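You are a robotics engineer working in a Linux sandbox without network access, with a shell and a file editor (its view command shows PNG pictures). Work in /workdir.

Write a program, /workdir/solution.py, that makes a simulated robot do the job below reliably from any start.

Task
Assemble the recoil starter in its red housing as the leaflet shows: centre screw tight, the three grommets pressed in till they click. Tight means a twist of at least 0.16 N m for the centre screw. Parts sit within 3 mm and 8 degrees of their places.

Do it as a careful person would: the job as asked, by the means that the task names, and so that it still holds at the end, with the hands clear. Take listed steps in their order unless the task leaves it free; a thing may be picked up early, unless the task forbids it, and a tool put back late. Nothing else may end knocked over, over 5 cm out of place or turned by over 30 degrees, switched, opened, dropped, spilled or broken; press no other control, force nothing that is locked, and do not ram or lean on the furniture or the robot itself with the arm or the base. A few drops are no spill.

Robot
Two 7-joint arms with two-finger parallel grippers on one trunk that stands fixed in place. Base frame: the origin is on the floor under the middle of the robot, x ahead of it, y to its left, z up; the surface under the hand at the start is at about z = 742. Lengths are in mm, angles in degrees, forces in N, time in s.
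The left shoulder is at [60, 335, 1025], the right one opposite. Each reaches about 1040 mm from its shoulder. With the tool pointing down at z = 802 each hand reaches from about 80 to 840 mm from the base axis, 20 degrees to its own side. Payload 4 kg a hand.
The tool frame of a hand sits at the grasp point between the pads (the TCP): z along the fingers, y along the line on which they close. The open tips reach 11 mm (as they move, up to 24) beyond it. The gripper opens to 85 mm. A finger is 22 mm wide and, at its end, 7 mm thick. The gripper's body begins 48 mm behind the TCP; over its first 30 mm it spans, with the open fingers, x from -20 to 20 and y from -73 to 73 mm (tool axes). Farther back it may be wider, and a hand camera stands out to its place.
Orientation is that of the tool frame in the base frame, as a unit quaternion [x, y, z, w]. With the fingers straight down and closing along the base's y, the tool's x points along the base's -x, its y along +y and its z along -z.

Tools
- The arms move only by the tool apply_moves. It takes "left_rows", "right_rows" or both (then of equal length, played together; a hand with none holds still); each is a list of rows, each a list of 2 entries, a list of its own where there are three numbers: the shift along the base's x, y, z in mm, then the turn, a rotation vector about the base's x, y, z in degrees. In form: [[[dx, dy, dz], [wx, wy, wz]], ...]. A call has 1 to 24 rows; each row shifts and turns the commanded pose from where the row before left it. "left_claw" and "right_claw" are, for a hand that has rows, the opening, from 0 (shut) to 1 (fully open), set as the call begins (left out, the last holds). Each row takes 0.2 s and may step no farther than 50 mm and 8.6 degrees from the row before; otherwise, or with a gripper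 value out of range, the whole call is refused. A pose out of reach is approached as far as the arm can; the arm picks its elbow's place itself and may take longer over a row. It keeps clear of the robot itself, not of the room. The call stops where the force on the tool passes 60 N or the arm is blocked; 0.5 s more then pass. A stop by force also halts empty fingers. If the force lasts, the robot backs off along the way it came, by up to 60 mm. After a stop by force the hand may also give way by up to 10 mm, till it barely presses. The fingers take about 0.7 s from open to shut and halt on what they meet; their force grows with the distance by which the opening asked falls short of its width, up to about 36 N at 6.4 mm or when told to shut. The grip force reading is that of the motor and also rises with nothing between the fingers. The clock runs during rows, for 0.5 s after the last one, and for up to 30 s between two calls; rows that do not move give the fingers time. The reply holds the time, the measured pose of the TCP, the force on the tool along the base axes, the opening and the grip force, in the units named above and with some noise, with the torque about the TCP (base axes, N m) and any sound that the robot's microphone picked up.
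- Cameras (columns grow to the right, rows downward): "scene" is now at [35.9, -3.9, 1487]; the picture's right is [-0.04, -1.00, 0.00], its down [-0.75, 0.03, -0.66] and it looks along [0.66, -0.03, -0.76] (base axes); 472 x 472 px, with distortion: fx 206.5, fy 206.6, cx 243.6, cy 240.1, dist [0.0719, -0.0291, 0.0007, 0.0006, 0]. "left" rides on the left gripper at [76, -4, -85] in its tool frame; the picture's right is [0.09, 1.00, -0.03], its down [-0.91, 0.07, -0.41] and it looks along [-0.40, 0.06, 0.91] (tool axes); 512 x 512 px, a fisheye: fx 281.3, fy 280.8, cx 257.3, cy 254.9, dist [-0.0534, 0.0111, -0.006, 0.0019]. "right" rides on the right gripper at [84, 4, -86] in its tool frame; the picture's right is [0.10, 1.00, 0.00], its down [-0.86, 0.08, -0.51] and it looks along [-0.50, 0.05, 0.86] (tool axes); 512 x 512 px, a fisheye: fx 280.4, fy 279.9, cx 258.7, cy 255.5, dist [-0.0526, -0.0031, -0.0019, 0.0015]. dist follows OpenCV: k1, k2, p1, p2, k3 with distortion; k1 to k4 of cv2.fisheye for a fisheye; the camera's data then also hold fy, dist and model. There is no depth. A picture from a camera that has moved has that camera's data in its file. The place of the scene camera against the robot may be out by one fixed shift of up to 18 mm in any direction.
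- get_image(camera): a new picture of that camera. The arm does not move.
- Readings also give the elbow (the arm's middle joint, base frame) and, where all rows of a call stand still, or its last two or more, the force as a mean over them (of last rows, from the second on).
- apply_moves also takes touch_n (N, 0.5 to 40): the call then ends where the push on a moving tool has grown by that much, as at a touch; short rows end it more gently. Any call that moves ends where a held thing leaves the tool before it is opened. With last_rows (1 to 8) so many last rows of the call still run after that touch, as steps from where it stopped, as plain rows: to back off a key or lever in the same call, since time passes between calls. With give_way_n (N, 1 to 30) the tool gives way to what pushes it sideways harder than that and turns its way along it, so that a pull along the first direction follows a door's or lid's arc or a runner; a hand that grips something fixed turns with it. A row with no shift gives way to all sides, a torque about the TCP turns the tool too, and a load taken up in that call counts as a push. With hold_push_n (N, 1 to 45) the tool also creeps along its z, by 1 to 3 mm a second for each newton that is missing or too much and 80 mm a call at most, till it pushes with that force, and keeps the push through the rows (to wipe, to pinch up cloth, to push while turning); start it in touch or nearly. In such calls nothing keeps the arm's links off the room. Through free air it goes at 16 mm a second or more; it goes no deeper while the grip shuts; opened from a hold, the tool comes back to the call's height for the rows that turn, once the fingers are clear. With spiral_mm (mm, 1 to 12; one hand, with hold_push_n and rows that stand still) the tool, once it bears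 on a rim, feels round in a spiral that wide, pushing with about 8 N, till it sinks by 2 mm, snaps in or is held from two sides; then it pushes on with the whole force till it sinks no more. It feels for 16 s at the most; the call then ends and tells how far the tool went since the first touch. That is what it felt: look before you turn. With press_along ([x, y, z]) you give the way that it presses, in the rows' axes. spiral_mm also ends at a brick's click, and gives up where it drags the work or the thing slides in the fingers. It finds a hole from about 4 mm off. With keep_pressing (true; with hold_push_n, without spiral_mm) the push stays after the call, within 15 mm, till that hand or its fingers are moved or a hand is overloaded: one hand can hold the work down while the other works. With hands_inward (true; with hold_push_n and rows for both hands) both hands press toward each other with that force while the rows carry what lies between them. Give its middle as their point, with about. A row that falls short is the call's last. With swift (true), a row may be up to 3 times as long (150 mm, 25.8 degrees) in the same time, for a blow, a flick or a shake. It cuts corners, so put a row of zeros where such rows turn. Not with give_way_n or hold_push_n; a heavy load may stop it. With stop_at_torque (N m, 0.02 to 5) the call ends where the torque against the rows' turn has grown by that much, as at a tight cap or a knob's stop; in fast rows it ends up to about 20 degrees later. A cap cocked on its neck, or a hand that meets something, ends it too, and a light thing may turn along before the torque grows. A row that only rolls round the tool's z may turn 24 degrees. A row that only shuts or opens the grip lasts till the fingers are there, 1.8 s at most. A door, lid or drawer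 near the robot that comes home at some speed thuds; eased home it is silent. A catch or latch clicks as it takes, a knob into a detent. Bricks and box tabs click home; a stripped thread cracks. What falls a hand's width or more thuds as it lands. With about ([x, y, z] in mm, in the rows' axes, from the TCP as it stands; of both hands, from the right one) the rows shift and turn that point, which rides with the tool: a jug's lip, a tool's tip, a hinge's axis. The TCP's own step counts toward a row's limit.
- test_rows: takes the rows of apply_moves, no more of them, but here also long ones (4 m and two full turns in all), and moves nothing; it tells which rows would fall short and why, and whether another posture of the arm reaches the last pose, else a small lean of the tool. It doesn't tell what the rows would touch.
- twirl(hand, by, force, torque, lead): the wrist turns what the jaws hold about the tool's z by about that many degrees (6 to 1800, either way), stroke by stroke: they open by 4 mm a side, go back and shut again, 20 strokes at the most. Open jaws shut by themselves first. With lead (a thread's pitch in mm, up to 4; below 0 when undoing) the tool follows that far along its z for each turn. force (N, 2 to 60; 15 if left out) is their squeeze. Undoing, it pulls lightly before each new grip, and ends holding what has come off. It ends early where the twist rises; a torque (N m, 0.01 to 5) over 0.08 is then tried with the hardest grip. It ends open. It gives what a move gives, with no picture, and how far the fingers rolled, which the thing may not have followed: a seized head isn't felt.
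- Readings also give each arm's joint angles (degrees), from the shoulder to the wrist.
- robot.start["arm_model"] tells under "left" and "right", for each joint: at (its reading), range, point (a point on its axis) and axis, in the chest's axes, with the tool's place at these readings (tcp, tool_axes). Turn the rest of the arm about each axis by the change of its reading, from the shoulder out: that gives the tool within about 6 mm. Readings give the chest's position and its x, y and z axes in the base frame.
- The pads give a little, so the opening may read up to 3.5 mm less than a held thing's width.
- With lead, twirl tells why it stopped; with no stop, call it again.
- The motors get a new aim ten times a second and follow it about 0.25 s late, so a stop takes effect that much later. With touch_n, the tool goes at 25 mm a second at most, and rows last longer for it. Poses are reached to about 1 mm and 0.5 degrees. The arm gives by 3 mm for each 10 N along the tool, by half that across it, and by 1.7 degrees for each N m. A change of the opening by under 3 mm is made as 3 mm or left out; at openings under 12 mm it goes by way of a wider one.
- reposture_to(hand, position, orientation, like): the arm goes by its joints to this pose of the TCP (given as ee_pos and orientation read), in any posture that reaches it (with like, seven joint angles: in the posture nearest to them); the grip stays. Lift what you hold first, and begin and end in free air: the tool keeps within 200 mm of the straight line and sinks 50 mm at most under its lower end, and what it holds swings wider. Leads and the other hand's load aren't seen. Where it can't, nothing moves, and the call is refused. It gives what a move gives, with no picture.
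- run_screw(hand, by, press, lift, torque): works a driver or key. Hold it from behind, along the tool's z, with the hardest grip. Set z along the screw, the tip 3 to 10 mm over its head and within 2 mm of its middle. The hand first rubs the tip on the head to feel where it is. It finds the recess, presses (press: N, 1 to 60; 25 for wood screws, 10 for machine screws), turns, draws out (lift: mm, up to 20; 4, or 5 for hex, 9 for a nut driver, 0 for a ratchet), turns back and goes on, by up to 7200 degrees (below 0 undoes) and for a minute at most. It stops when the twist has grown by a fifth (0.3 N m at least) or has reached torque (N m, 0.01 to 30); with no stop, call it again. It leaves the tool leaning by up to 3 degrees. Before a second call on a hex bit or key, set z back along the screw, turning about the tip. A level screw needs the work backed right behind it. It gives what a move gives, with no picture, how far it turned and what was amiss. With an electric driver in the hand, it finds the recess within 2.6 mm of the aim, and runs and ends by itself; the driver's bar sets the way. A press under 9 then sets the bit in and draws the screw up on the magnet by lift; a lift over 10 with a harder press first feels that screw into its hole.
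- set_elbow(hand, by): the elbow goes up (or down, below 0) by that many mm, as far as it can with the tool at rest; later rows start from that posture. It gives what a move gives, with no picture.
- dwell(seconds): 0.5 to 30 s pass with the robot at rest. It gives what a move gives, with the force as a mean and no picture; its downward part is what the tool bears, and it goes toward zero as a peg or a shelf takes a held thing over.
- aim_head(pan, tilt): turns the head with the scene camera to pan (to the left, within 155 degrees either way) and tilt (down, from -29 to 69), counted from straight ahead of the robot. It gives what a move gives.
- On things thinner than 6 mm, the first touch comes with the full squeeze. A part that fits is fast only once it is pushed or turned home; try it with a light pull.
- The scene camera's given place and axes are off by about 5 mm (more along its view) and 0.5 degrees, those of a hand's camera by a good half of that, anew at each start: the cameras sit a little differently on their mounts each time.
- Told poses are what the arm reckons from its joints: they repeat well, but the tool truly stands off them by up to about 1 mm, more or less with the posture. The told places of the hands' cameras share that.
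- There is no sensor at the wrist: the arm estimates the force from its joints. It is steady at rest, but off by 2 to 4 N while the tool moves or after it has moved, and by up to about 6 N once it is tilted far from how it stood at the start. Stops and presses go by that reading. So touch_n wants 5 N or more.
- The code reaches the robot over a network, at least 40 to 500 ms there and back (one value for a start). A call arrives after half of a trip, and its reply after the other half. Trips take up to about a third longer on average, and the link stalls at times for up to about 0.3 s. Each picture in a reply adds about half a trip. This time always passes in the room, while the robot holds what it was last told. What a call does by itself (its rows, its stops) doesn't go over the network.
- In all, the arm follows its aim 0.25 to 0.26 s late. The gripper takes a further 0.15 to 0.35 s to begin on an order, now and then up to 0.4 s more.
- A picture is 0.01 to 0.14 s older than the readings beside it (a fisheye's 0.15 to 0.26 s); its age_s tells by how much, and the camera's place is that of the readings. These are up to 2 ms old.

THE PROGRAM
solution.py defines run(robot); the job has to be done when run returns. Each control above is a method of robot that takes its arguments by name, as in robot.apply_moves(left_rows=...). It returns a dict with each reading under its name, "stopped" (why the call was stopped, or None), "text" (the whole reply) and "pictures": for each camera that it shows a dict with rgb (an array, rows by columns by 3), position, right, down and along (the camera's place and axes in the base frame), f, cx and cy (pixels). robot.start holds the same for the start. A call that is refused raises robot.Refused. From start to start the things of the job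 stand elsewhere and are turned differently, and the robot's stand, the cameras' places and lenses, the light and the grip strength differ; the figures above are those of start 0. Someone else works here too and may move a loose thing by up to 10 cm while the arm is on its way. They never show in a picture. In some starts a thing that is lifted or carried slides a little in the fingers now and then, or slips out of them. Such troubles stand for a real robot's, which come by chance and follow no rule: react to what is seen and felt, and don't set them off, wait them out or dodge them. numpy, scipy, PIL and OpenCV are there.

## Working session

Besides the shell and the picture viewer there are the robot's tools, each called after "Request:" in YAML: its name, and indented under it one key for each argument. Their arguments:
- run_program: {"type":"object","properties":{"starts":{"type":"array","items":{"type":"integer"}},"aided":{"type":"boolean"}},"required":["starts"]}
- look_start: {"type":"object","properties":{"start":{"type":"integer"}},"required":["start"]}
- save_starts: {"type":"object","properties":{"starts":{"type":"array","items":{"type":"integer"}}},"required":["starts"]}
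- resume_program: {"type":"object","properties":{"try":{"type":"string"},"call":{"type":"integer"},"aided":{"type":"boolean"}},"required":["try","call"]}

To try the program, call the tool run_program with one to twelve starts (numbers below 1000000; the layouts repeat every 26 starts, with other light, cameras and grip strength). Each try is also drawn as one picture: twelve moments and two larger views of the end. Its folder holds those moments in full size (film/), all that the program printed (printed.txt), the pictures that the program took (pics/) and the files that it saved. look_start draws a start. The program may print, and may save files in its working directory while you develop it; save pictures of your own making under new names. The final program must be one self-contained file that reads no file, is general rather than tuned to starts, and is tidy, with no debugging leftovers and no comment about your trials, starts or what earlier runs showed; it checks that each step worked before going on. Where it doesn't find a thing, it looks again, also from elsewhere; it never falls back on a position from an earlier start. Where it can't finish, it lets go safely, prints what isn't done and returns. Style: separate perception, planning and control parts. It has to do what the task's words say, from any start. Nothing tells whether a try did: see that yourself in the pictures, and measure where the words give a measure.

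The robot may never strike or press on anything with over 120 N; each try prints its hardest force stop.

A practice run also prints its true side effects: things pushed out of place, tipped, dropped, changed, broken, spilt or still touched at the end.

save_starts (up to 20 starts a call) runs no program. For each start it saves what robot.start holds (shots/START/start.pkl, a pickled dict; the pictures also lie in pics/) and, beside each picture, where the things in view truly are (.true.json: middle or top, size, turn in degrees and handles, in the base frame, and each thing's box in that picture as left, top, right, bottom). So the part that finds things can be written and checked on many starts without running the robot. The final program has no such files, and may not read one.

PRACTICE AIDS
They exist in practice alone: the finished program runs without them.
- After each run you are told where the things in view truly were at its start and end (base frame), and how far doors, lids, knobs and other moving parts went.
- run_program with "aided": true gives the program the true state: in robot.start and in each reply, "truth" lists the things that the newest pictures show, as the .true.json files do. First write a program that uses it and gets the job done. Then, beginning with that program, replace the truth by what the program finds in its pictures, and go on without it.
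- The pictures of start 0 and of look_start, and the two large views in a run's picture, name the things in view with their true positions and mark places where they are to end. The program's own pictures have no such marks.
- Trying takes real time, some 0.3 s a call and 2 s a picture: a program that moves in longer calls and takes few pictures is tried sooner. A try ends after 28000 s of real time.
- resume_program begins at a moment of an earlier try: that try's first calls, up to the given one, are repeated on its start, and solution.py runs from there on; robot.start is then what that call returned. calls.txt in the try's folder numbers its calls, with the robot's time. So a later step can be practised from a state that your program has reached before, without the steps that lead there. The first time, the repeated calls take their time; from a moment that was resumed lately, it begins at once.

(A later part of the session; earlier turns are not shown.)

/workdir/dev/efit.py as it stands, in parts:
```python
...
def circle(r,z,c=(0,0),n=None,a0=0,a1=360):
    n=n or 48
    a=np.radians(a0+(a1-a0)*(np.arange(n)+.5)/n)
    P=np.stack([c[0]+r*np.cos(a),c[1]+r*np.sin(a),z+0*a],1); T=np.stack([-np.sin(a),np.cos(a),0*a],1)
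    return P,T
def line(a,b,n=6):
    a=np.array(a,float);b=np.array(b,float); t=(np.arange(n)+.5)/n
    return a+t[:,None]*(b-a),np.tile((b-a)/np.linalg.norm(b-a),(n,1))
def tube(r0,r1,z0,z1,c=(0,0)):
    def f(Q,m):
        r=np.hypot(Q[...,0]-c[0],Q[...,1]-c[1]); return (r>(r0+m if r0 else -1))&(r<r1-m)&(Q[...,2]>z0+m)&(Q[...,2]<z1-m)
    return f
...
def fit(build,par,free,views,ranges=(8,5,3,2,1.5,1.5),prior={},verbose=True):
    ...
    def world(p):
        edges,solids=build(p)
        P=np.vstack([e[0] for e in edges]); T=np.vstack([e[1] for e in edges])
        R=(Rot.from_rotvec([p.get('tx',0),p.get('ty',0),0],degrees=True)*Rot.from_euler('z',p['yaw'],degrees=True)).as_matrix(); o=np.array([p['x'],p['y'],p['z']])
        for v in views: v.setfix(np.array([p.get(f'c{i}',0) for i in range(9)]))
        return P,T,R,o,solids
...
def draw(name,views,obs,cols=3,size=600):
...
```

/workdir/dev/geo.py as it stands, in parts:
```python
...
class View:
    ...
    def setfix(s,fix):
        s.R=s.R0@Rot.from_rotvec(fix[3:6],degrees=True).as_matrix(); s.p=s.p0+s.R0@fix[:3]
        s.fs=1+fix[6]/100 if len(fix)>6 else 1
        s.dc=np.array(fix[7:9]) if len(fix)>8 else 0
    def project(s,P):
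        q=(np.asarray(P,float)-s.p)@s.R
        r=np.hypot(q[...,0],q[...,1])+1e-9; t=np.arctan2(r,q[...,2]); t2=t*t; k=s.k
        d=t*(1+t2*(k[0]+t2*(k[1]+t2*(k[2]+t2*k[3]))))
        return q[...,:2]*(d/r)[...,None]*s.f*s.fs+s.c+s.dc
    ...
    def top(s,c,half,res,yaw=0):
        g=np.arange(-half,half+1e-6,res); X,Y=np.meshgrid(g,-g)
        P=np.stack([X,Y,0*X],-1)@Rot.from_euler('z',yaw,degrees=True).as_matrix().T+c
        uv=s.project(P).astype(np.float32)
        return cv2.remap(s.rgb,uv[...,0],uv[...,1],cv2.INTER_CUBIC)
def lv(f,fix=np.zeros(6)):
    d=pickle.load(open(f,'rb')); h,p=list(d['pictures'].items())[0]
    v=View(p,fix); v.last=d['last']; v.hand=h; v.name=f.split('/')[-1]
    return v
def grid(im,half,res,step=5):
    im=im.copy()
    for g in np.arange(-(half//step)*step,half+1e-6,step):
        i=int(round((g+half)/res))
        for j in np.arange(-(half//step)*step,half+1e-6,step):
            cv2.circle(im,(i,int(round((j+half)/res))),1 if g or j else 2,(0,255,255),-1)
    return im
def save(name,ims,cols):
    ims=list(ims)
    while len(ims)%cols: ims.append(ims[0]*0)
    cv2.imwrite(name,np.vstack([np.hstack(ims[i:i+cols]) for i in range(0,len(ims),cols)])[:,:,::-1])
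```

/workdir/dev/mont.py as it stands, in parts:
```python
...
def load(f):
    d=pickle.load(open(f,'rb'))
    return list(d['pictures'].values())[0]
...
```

View /workdir/pics/a.png

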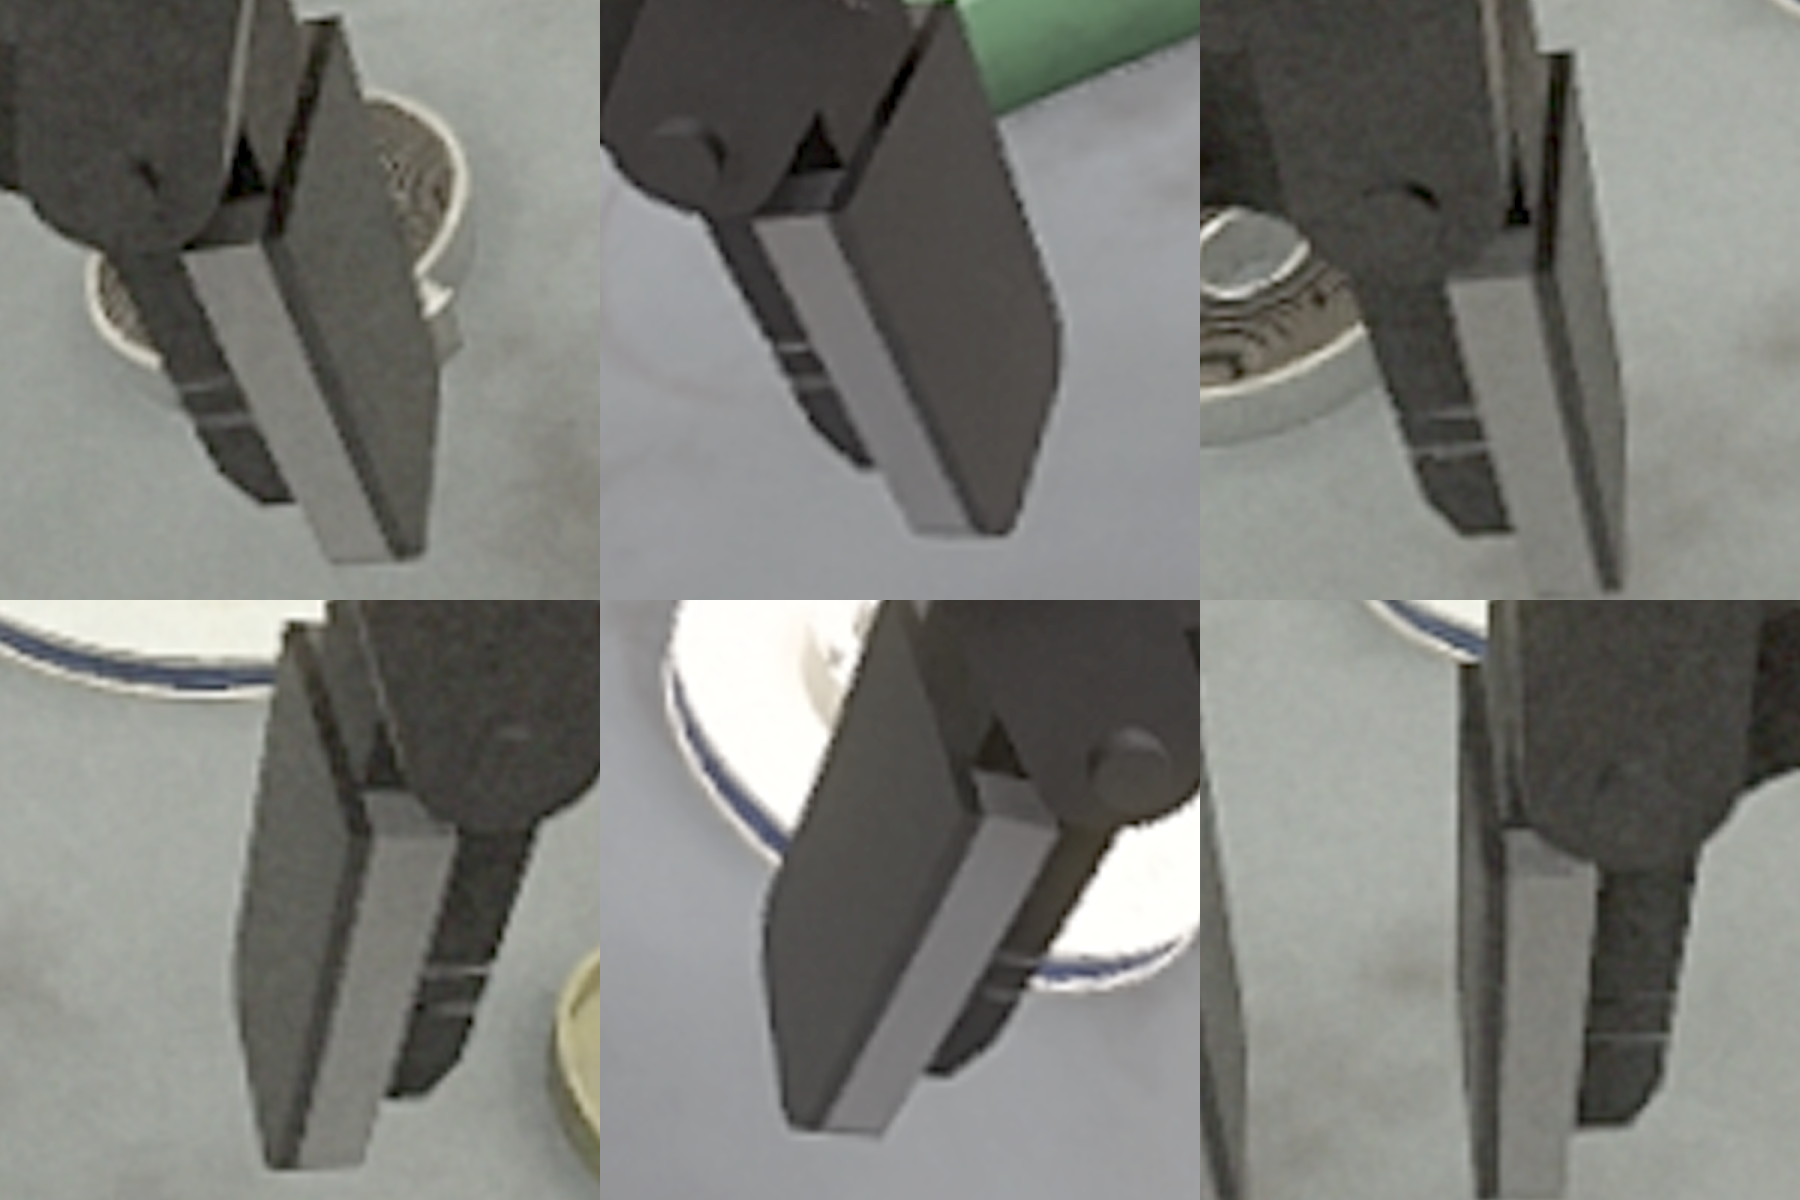

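```bash
cd /workdir/dev && cat > m4.py <<'E'
from efit import *
import efit
R='../runs/006_start53/'
ts=[];rs=[]
for k in range(13):
    v=lv(R+f'housing{k}.pkl'); T=Rot.from_quat(v.last['left_orientation'])
    ts.append(T.inv().apply(v.p0-v.last['left_ee_pos'])); rs.append(T.inv()*Rot.from_matrix(v.R0))
print(np.mean(ts,0),np.std(ts,0)); rm=Rot.concatenate(rs).mean(); print(np.std([(r*rm.inv()).as_rotvec(degrees=True) for r in rs],0))
def tip(w): return np.sqrt(57.15**2-(w/2-5.9)**2)-32.9
def pads(p,w):
    E=[]; t=tip(w)+p['dt']; h=w/2+p['dw']; a=p['a']
    for s in (1,-1):
        E+=[line([-a,s*h,t-32],[-a,s*h,t-2],14),line([-a+2,s*h,t],[a-2,s*h,t],10),line([a,s*(h+1),t],[a,s*(h+6),t],6),
            line([a,s*(h+p['s1']),t-35],[a,s*(h+p['s1']),t-2],14),line([a,s*(h+p['s2']),t-35],[a,s*(h+p['s2']),t-2],14),line([a,s*(h+2.5),t-p['L']],[a,s*(h+6.5),t-p['L']],6)]
    return E
views=[]
for o in (1,.8,.6,.4,.2):
    v=lv(f'../runs/005_start53/claw{o}.pkl'); v.p0=np.mean(ts,0); v.R0=rm.as_matrix(); views.append(v)
par=dict(x=0,y=0,z=0,yaw=0,dt=0,dw=0,a=11,s1=1.3,s2=7.65,L=37.5,c0=2.06,c1=3.36,c2=2,c3=-.23,c4=.4,c5=.19)
C=[f'c{i}' for i in range(6)]; O=[]
for v in views:
    p,obs=fit(lambda p:(pads(p,v.last['left_width']),[]),par,C+['s1','s2','L'],[v],(4,3,2,1.5,1.5),prior={'c3':(0,.5),'c4':(0,.5),'c5':(0,.5)}); O+=obs
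    q=np.array([0,0,22.]); a=(q-v.p)@v.R; v.setfix(np.array([par[c] for c in C])); print('   tip seen with motion calib at',(v.R@a+v.p).round(2)); v.setfix(np.array([p[c] for c in C]))
draw('../pics/a.png',views[::2],O[::2])
E
python3 m4.py
```

```text
[ 81.6576345   -4.25121858 -80.33740317] [0.14441223 0.15438135 0.12178255]
[0.04174646 0.0554591  0.02812076]
med 0.058 {'c0': 2.0, 'c1': 3.31, 'c2': 2.95, 'c3': 0.1, 'c4': 0.44, 'c5': -0.06, 's1': 1.48, 's2': 6.52, 'L': 37.5}
   tip seen with motion calib at [-0.26 -0.14 20.66]
med 0.076 {'c0': 2.06, 'c1': 3.25, 'c2': 2.74, 'c3': 0.06, 'c4': 0.42, 'c5': -0.03, 's1': 1.49, 's2': 6.52, 'L': 37.61}
   tip seen with motion calib at [-0.34 -0.15 20.87]
med 0.092 {'c0': 2.06, 'c1': 3.34, 'c2': 3.29, 'c3': 0.11, 'c4': 0.45, 'c5': -0.05, 's1': 1.51, 's2': 6.55, 'L': 37.34}
   tip seen with motion calib at [-0.11 -0.17 20.35]
med 0.068 {'c0': 2.24, 'c1': 3.09, 'c2': 3.17, 'c3': 0.07, 'c4': 0.36, 'c5': 0.01, 's1': 1.53, 's2': 6.57, 'L': 37.07}
   tip seen with motion calib at [-0.29 -0.16 20.39]
med 0.075 {'c0': 2.33, 'c1': 3.51, 'c2': 5.62, 'c3': 0.03, 'c4': 0.44, 'c5': -0.02, 's1': 1.42, 's2': 6.38, 'L': 36.48}
   tip seen with motion calib at [ 1.19 -0.23 18.41]
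```

View /workdir/pics/a.png

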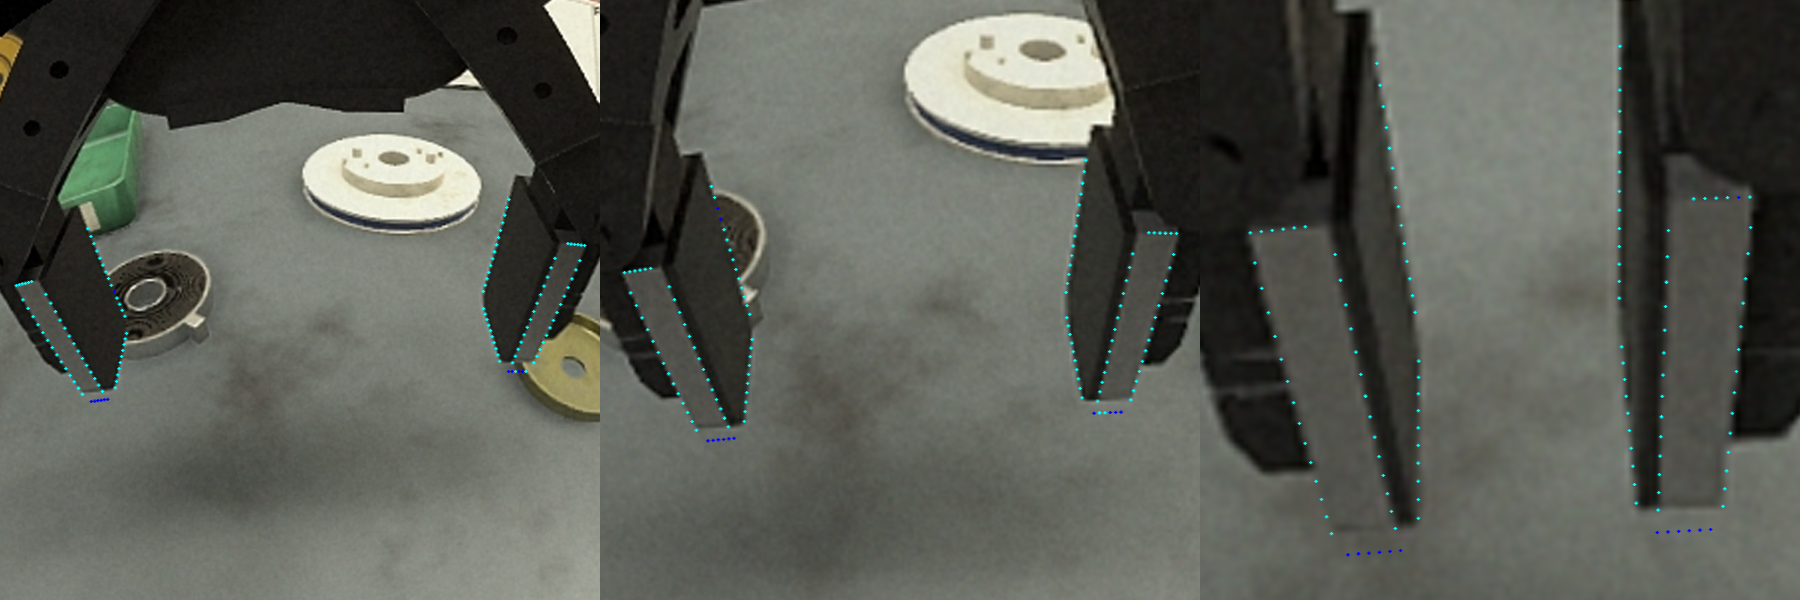

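```bash
cd /workdir/dev && cat > m5.py <<'E'
from efit import *
import os
def tip(w): return np.sqrt(57.15**2-(w/2-5.9)**2)-32.9
def pads(p,w):
    E=[]; t=tip(w); h=w/2+p['dw']; a=p['a']
    for s in (1,-1):
        E+=[line([-p['a2'],s*h,t-32],[-p['a2'],s*h,t-4],14),line([-a+3,s*h,t+p['dt']],[a-3,s*h,t+p['dt']],10),line([a,s*(h+1),t-p['t1']],[a,s*(h+6),t-p['t1']],6),
            line([a,s*(h+p['s1']),t-33],[a,s*(h+p['s1']),t-4],14),line([a,s*(h+p['s2']),t-33],[a,s*(h+p['s2']),t-4],14),line([a,s*(h+2.2),t-p['L']],[a,s*(h+5.8),t-p['L']],6)]
    return E
R='../runs/006_start53/'
ts=[];rs=[]
for k in range(13):
    v=lv(R+f'housing{k}.pkl'); T=Rot.from_quat(v.last['left_orientation'])
    ts.append(T.inv().apply(v.p0-v.last['left_ee_pos'])); rs.append(T.inv()*Rot.from_matrix(v.R0))
rm=Rot.concatenate(rs).mean()
par=dict(x=0,y=0,z=0,yaw=0,dt=0,dw=0,a=11,a2=11,s1=1.5,s2=6.5,L=35.5,t1=1.5,c0=2.06,c1=3.36,c2=2,c3=-.23,c4=.4,c5=.19)
C=[f'c{i}' for i in range(6)]; O=[]
for o in (1,.8,.6,.4,.2):
    v=lv(f'../runs/005_start53/claw{o}.pkl'); v.p0=np.mean(ts,0); v.R0=rm.as_matrix()
    p,obs=fit(lambda p:(pads(p,v.last['left_width']),[]),par,['y','dt','dw','t1','s1','s2','L'],[v],(4,3,2,1.5,1.5))
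    p,obs=fit(lambda p:(pads(p,v.last['left_width']),[]),par,C[:3]+['c4','c5','t1','L'],[v],(4,3,2,1.5,1.5))
print()
out=[]
for s in sorted(map(int,os.listdir('../shots'))):
    d=pickle.load(open(f'../shots/{s}/start.pkl','rb'))
    for h in ('left','right'):
        v=View(d['pictures'][h]); T=Rot.from_quat(d[h+'_orientation']); v.p0=T.inv().apply(v.p0-d[h+'_ee_pos']); v.R0=T.inv().as_matrix()@v.R0
        best=None
        for a in (-3,0,3):
          for b in (-3,0,3):
            p0=dict(par,**{c:0 for c in C}); p0['c0']=a;p0['c1']=b
            p,obs=fit(lambda p:(pads(p,d[h+'_width']),[]),p0,C[:3],[v],(4,2,1.5),verbose=False)
            q,n,w,uv,ok=obs[0]; sc=(w*(np.linalg.norm(q-uv,axis=1)<.5)).mean()
            if best is None or sc>best[0]: best=(sc,p)
        p,obs=fit(lambda p:(pads(p,d[h+'_width']),[]),best[1],C+['t1','L'],[v],(2,1.5,1.5),verbose=False)
        out.append([best[0]]+[p[k] for k in C+['t1','L']])
out=np.array(out); np.set_printoptions(precision=2,suppress=True,linewidth=150)
print(out[:12]); print(np.median(out,0)); print(np.mean(out,0)); print(out.std(0)); print(out.min(0),out.max(0))
E
time python3 m5.py
```

```text
med 0.086 {'y': -0.23, 'dt': -1.36, 'dw': -0.03, 't1': 1.07, 's1': 1.43, 's2': 6.49, 'L': 34.61}
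med 0.075 {'c0': 2.05, 'c1': 2.78, 'c2': 3.18, 'c4': 0.45, 'c5': 0.01, 't1': 1.42, 'L': 33.11}
med 0.082 {'y': -0.22, 'dt': -1.37, 'dw': -0.1, 't1': 4.9, 's1': 1.47, 's2': 6.49, 'L': 35.78}
med 0.072 {'c0': 2.09, 'c1': 2.75, 'c2': 2.91, 'c4': 0.44, 'c5': 0.02, 't1': 3.54, 'L': 35.26}
med 0.097 {'y': -0.2, 'dt': -1.42, 'dw': 0.03, 't1': 4.95, 's1': 1.48, 's2': 6.53, 'L': 36.37}
med 0.084 {'c0': 2.14, 'c1': 2.82, 'c2': 3.41, 'c4': 0.44, 'c5': 0.02, 't1': 3.56, 'L': 36.05}
med 0.074 {'y': -0.19, 'dt': -1.88, 'dw': -0.05, 't1': 4.99, 's1': 1.53, 's2': 6.55, 'L': 34.04}
med 0.085 {'c0': 2.19, 'c1': 2.68, 'c2': 3.41, 'c4': 0.41, 'c5': 0.06, 't1': 3.37, 'L': 33.78}
med 0.097 {'y': -0.19, 'dt': -1.95, 'dw': 0.13, 't1': 4.98, 's1': 1.49, 's2': 6.55, 'L': 35.5}
med 0.085 {'c0': 2.15, 'c1': 2.75, 'c2': 5.43, 'c4': 0.5, 'c5': -0.04, 't1': 2.87, 'L': 36.13}

[[ 0.79  0.08  0.71 -3.47 -0.05  0.25  0.17  0.76 36.12]
 [ 0.82 -0.45  2.21  2.66  0.53  0.17 -0.02  3.08 37.55]
 [ 0.76 -0.53  0.95 -3.65 -0.15  0.22  0.13  3.25 37.45]
 [ 0.68 -0.43 -1.3  -5.52  0.25 -0.07 -0.01  6.67 40.6 ]
 [ 0.75 -2.59  3.01 -1.59  0.7   0.18 -0.21  3.12 37.53]
 [ 0.83  1.71  0.48 -0.91  0.25  0.28 -0.19  3.26 37.5 ]
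 [ 0.46  0.16  1.51  1.99  0.09  0.32 -0.08  2.48 35.14]
 [ 0.35 -2.63  3.75  3.15  0.18 -0.25  0.03  0.88 34.34]
 [ 0.79 -2.34  0.59  0.94  0.32 -0.01  0.07  0.76 35.5 ]
 [ 0.32 -2.67  1.91  0.24 -0.39  1.1  -0.32  4.56 36.56]
 [ 0.55  1.71  3.5   1.7  -0.21  0.4  -0.33  0.67 34.46]
 [ 0.65 -2.12 -0.21  3.64 -0.04  0.45  0.09 -0.36 33.33]]
[ 0.76 -0.58  1.21 -0.49  0.17  0.14  0.01  3.13 36.6 ]
[ 0.71 -0.6   1.18 -0.38  0.19  0.14  0.02  2.42 36.45]
[0.13 1.63 1.89 2.53 0.25 0.27 0.2  1.5  1.32]
[ 0.32 -4.08 -2.99 -5.94 -0.39 -0.59 -0.33 -1.24 33.14] [ 0.85  3.3   5.83  5.88  1.04  1.1   0.68  6.67 40.6 ]
real	0m15.307s
user	0m15.187s
sys	0m0.200s
```

```bash
cd /workdir/dev && python3 - <<'E'
import re
s=open('efit.py').read()
s=s.replace("for v in views: v.setfix(np.array([p.get(f'c{i}',0) for i in range(9)]))","for j,v in enumerate(views):\n            v.setfix(np.array([p.get(f'c{i}',0) for i in range(9)])); v.p=v.p+[p.get(f'v{j}{a}',0) for a in 'xyz']")
s+='''
CAL=dict(c0=2.05,c1=3.3,c2=2.95,c3=.05,c4=.44,c5=0)
def mfit(build,par,free,views,ranges=(3,2,1.5,1.5,1.5),first=(6,4,3),sig=2):
    V=[f'v{j}{a}' for j in range(len(views)) for a in 'xyz']
    par=dict({k:0 for k in V},**CAL,**par) if 'c0' not in par else par
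    pr={k:(0,sig) for k in V}
    pose=[k for k in ('x','y','z','yaw','tx','ty') if k in free]
    par,obs=fit(build,par,pose+V,views,first,prior=pr,verbose=False)
    return fit(build,par,free+V,views,ranges,prior=pr)
'''
open('efit.py','w').write(s)
E
cat > m6.py <<'E'
from efit import *
R='../runs/005_start53/'
VV=[];OO=[]
def cas(p):
    E=[circle(p['Ro'],p['H'],n=80,a0=-80,a1=260),circle(p['Ri'],p['H'],n=80),circle(p['h'],p['H2'],n=30),circle(p['h2'],p['H2'],n=30),circle(p['Ro'],0,n=80,a0=-80,a1=260),circle(p['h'],0,n=30)]
    for s in (1,-1): E+=[line([s*p['tw'],-29,p['H']],[s*p['tw'],-33,p['H']],8)]
    E+=[line([-2,-p['tl'],p['H']],[2,-p['tl'],p['H']],8)]
    return E,[tube(p['h'],p['Ro'],0,p['H'])]
views=[lv(R+f'cassette_{k}.pkl') for k in (0,90,'side30')]
par,obs=mfit(cas,dict(x=536,y=366.3,z=739,yaw=-40,Ro=28,Ri=26.7,H=10.7,H2=10.7,h=8.4,h2=9.6,tw=2.8,tl=34),'x y yaw Ro Ri H H2 h h2 tw tl'.split(),views)
VV+=views[::2];OO+=obs[::2]
def pla(p):
    E=[circle(p['Ro'],p['H'],n=80),circle(p['Ri'],p['H'],n=80),circle(p['Ri'],p['f'],n=80),circle(p['h'],p['f'],n=30),circle(p['Ro'],0,n=80),circle(p['h'],0,n=30)]
    return E,[tube(p['Ri'],p['Ro'],0,p['H']),tube(p['h'],p['Ro'],0,p['f'])]
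views=[lv(R+f'plate_{k}.pkl') for k in (0,90,'side30')]
par,obs=mfit(pla,dict(x=489,y=195,z=739,yaw=0,Ro=26,Ri=24.3,H=8.8,f=1.8,h=5.5),'x y Ro Ri H h f'.split(),views)
VV+=views[::2];OO+=obs[::2]
def pul(p):
    E=[circle(p['Ro'],p['H'],n=100),circle(p['Rh'],p['H2'],n=80),circle(p['Rh'],p['H'],n=80),circle(p['h'],p['H2'],n=40),circle(p['Ro'],0,n=100),circle(p['h'],0,n=30)]
    for s in (1,-1): E+=[circle(p['pr'],p['H2'],(s*p['px'],0),16)]
    return E,[tube(p['h'],p['Ro'],0,p['H']),tube(p['h'],p['Rh'],0,p['H2'])]+[tube(0,p['pr'],p['H2'],25,(s*p['px'],0)) for s in (1,-1)]
views=[lv(R+f'pulley_{k}.pkl') for k in (0,60,120,180,240,'side30')]
par,obs=mfit(pul,dict(x=619,y=250,z=739,yaw=-99,Ro=46.3,Rh=26.5,H=9.5,H2=18.5,h=7.9,pr=2.4,px=19.3),'x y Ro Rh H H2 h pr px yaw'.split(),views)
VV+=views[::5];OO+=obs[::5]
draw('../pics/a.png',VV[::2]+VV[1::2],OO[::2]+OO[1::2])
ims=[]
for z in (18.5,22,24.5):
    im=np.mean([v.top(np.array([par['x'],par['y'],739+z]),30,.1,par['yaw']+k).astype(float) for v in views[:5] for k in (0,180)],0)
    ims.append(grid(np.clip((im-im[300,150].mean())*4+150,0,255).astype(np.uint8),30,.1))
save('../pics/b.png',ims,3)
E
python3 m6.py
```

```text
med 0.111 {'x': 536.73, 'y': 366.38, 'yaw': -40.16, 'Ro': 28.18, 'Ri': 26.67, 'H': 10.2, 'H2': 9.72, 'h': 8.2, 'h2': 9.38, 'tw': 2.72, 'tl': 33.78, 'v0x': 0.68, 'v0y': 0.16, 'v0z': 0.21, 'v1x': -0.01, 'v1y': 0.05, 'v1z': -0.22, 'v2x': -0.85, 'v2y': -1.6, 'v2z': -0.9}
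med 0.136 {'x': 490.07, 'y': 195.47, 'Ro': 26.56, 'Ri': 25.16, 'H': 6.86, 'h': 5.66, 'f': 0.01, 'v0x': 0.37, 'v0y': 0.52, 'v0z': -0.01, 'v1x': -0.1, 'v1y': -0.04, 'v1z': -0.02, 'v2x': -1.96, 'v2y': -0.35, 'v2z': -1.75}
med 0.121 {'x': 620.05, 'y': 250.44, 'Ro': 46.62, 'Rh': 27.14, 'H': 9.37, 'H2': 18.09, 'h': 8.06, 'pr': 2.4, 'px': 18.99, 'yaw': -99.23, 'v0x': 1.46, 'v0y': 0.2, 'v0z': 0.44, 'v1x': 0.18, 'v1y': -0.38, 'v1z': -0.15, 'v2x': 0.17, 'v2y': -0.69, 'v2z': 0.28, 'v3x': -0.04, 'v3y': 0.48, 'v3z': -0.33, 'v4x': -0.34, 'v4y': 0.68, 'v4z': -0.7, 'v5x': -1.19, 'v5y': -1.57, 'v5z': -0.98}
```

View /workdir/pics/a.png

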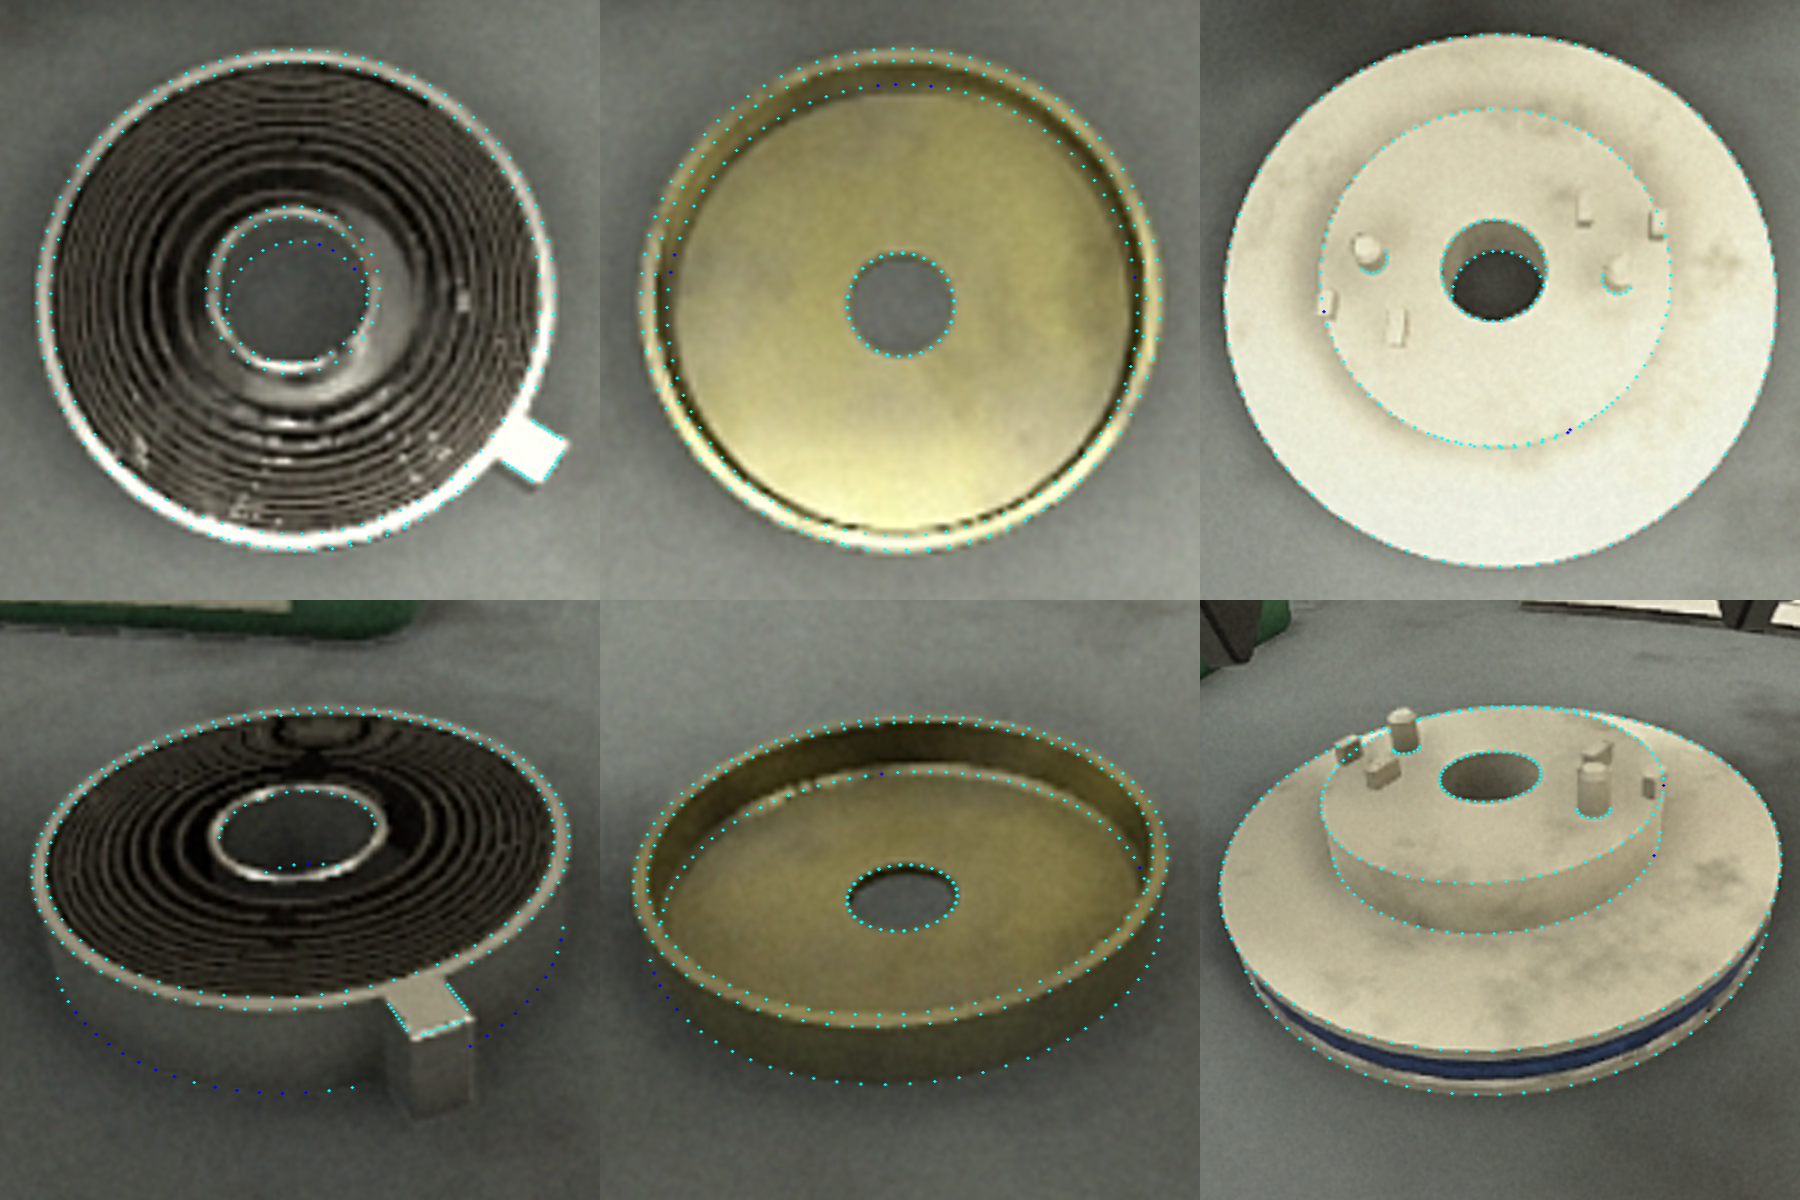

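View /workdir/pics/b.png

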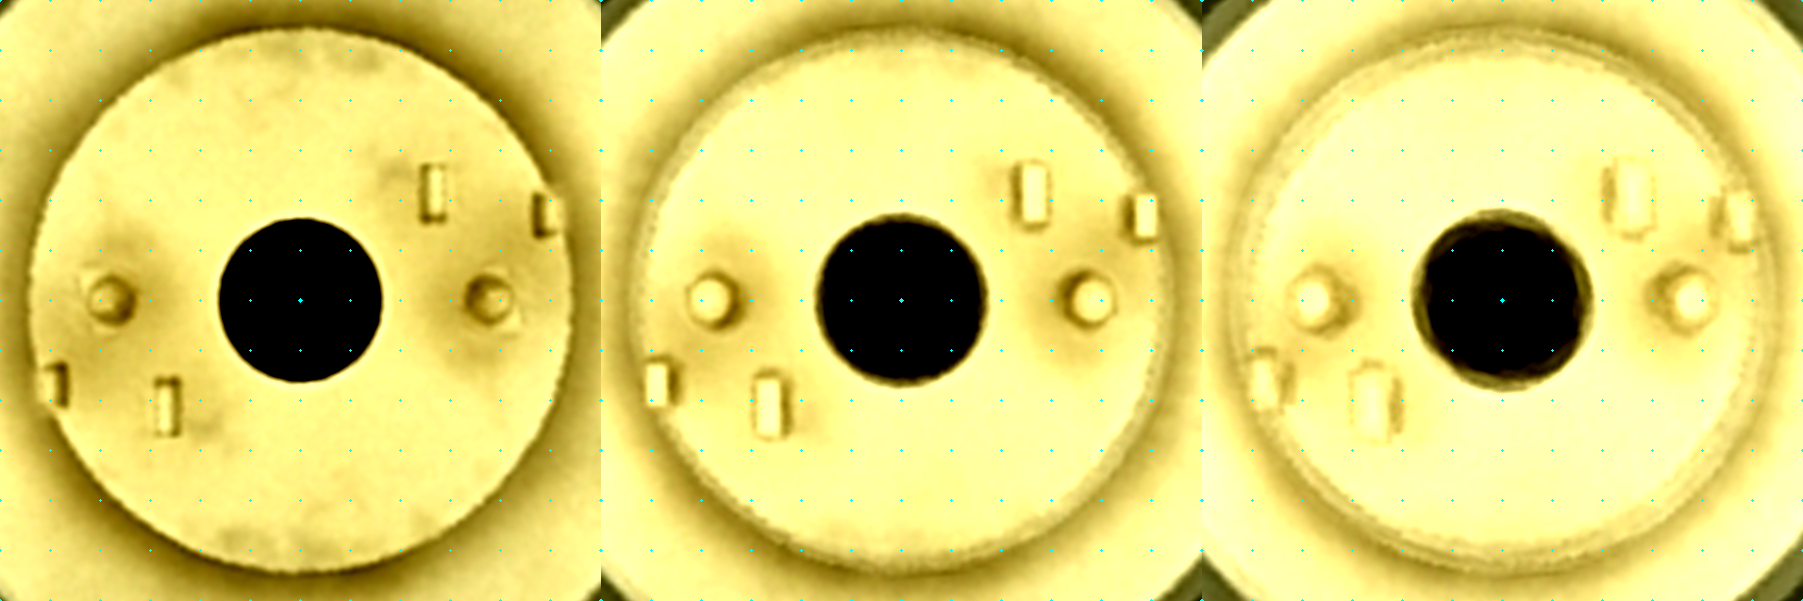

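```bash
cd /workdir/dev && cat > m7.py <<'E'
from efit import *
R='../runs/005_start53/'
FIX=np.array([CAL[f'c{i}'] for i in range(6)])
def side(v,c,half=15,res=.05):
    d=np.array(c)-v.p; d[2]=0; d/=np.linalg.norm(d); r=np.array([d[1],-d[0],0])
    g=np.arange(-half,half+1e-6,res); X,Y=np.meshgrid(g,-g)
    uv=v.project(np.array(c)+X[...,None]*r+Y[...,None]*[0,0,1]).astype(np.float32)
    e=np.array(c)-v.p; print('elev',np.degrees(np.arcsin(-e[2]/np.linalg.norm(e))).round(1),np.linalg.norm(e).round())
    return grid((255*(cv2.remap(v.rgb,uv[...,0],uv[...,1],cv2.INTER_CUBIC)/255.)**.6).astype(np.uint8),half,res,2.5)
ims=[side(lv(R+'screw_35_45.pkl',FIX),[677,-101,757]),side(lv(R+'grommet_35_10.pkl',FIX),[510,-123,757]),side(lv(R+'grommet_35_45.pkl',FIX),[524,-65,757]),
 side(lv(R+'screw_35_10.pkl',FIX),[610,-111,753]),side(lv('../runs/006_start53/housing11.pkl',FIX),[533.9,55.6,779]),side(lv(R+'screw_35_45.pkl',FIX),[638,-84,753])]
save('../pics/a.png',ims,3)
E
python3 m7.py
```

```text
elev 29.8 106.0
elev 28.2 111.0
elev 41.5 79.0
elev 33.0 103.0
elev 29.8 102.0
elev 48.3 76.0
```

View /workdir/pics/a.png

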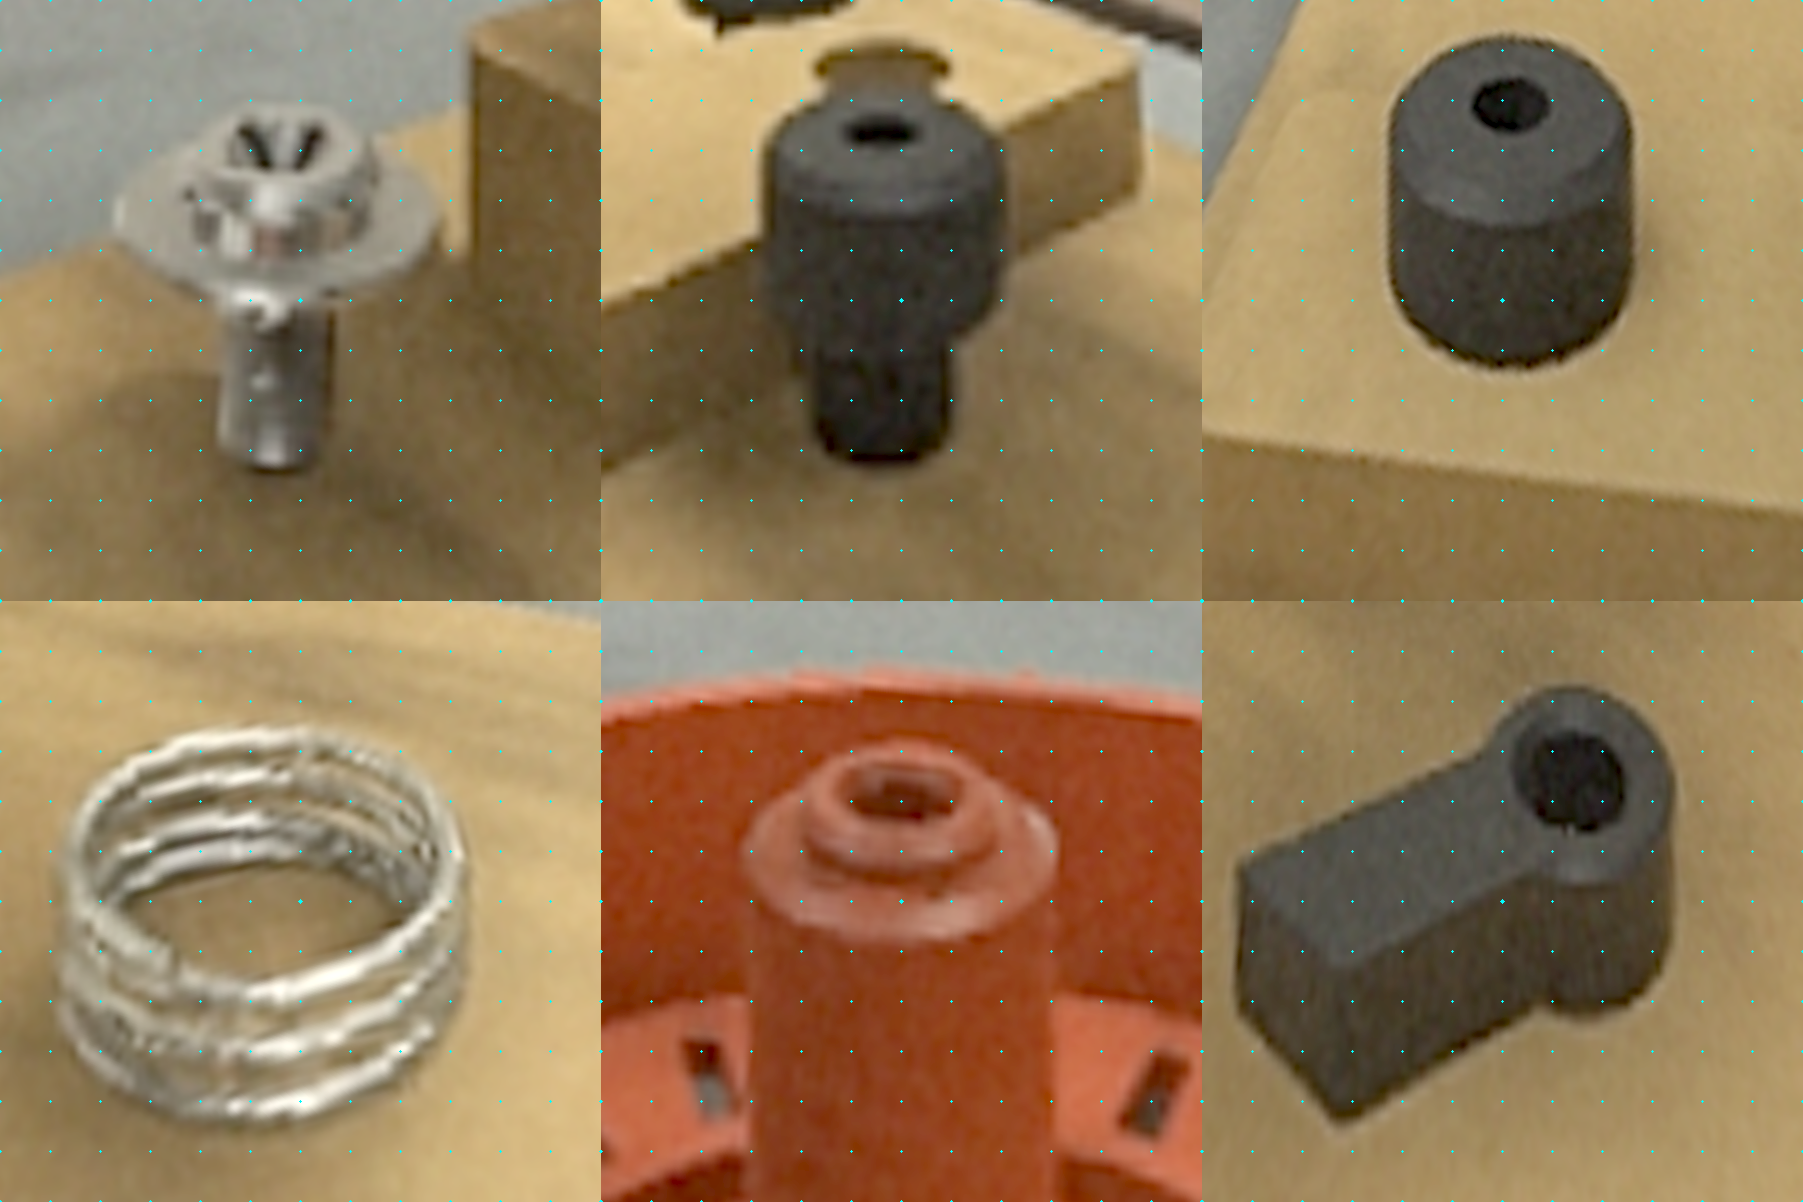

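```bash
cd /workdir/dev && cat > m8.py <<'E'
from efit import *
R='../runs/005_start53/'
FIX=np.array([CAL[f'c{i}'] for i in range(6)])
ims=[]
for n in ('shim_0','shim_180'):
    ims.append(grid(lv(R+n+'.pkl',FIX).top(np.array([600,-90,748.7]),125,.3,-82),125,.3,10))
save('../pics/a.png',ims,2)
E
python3 m8.py
```

```text
(no output)
```

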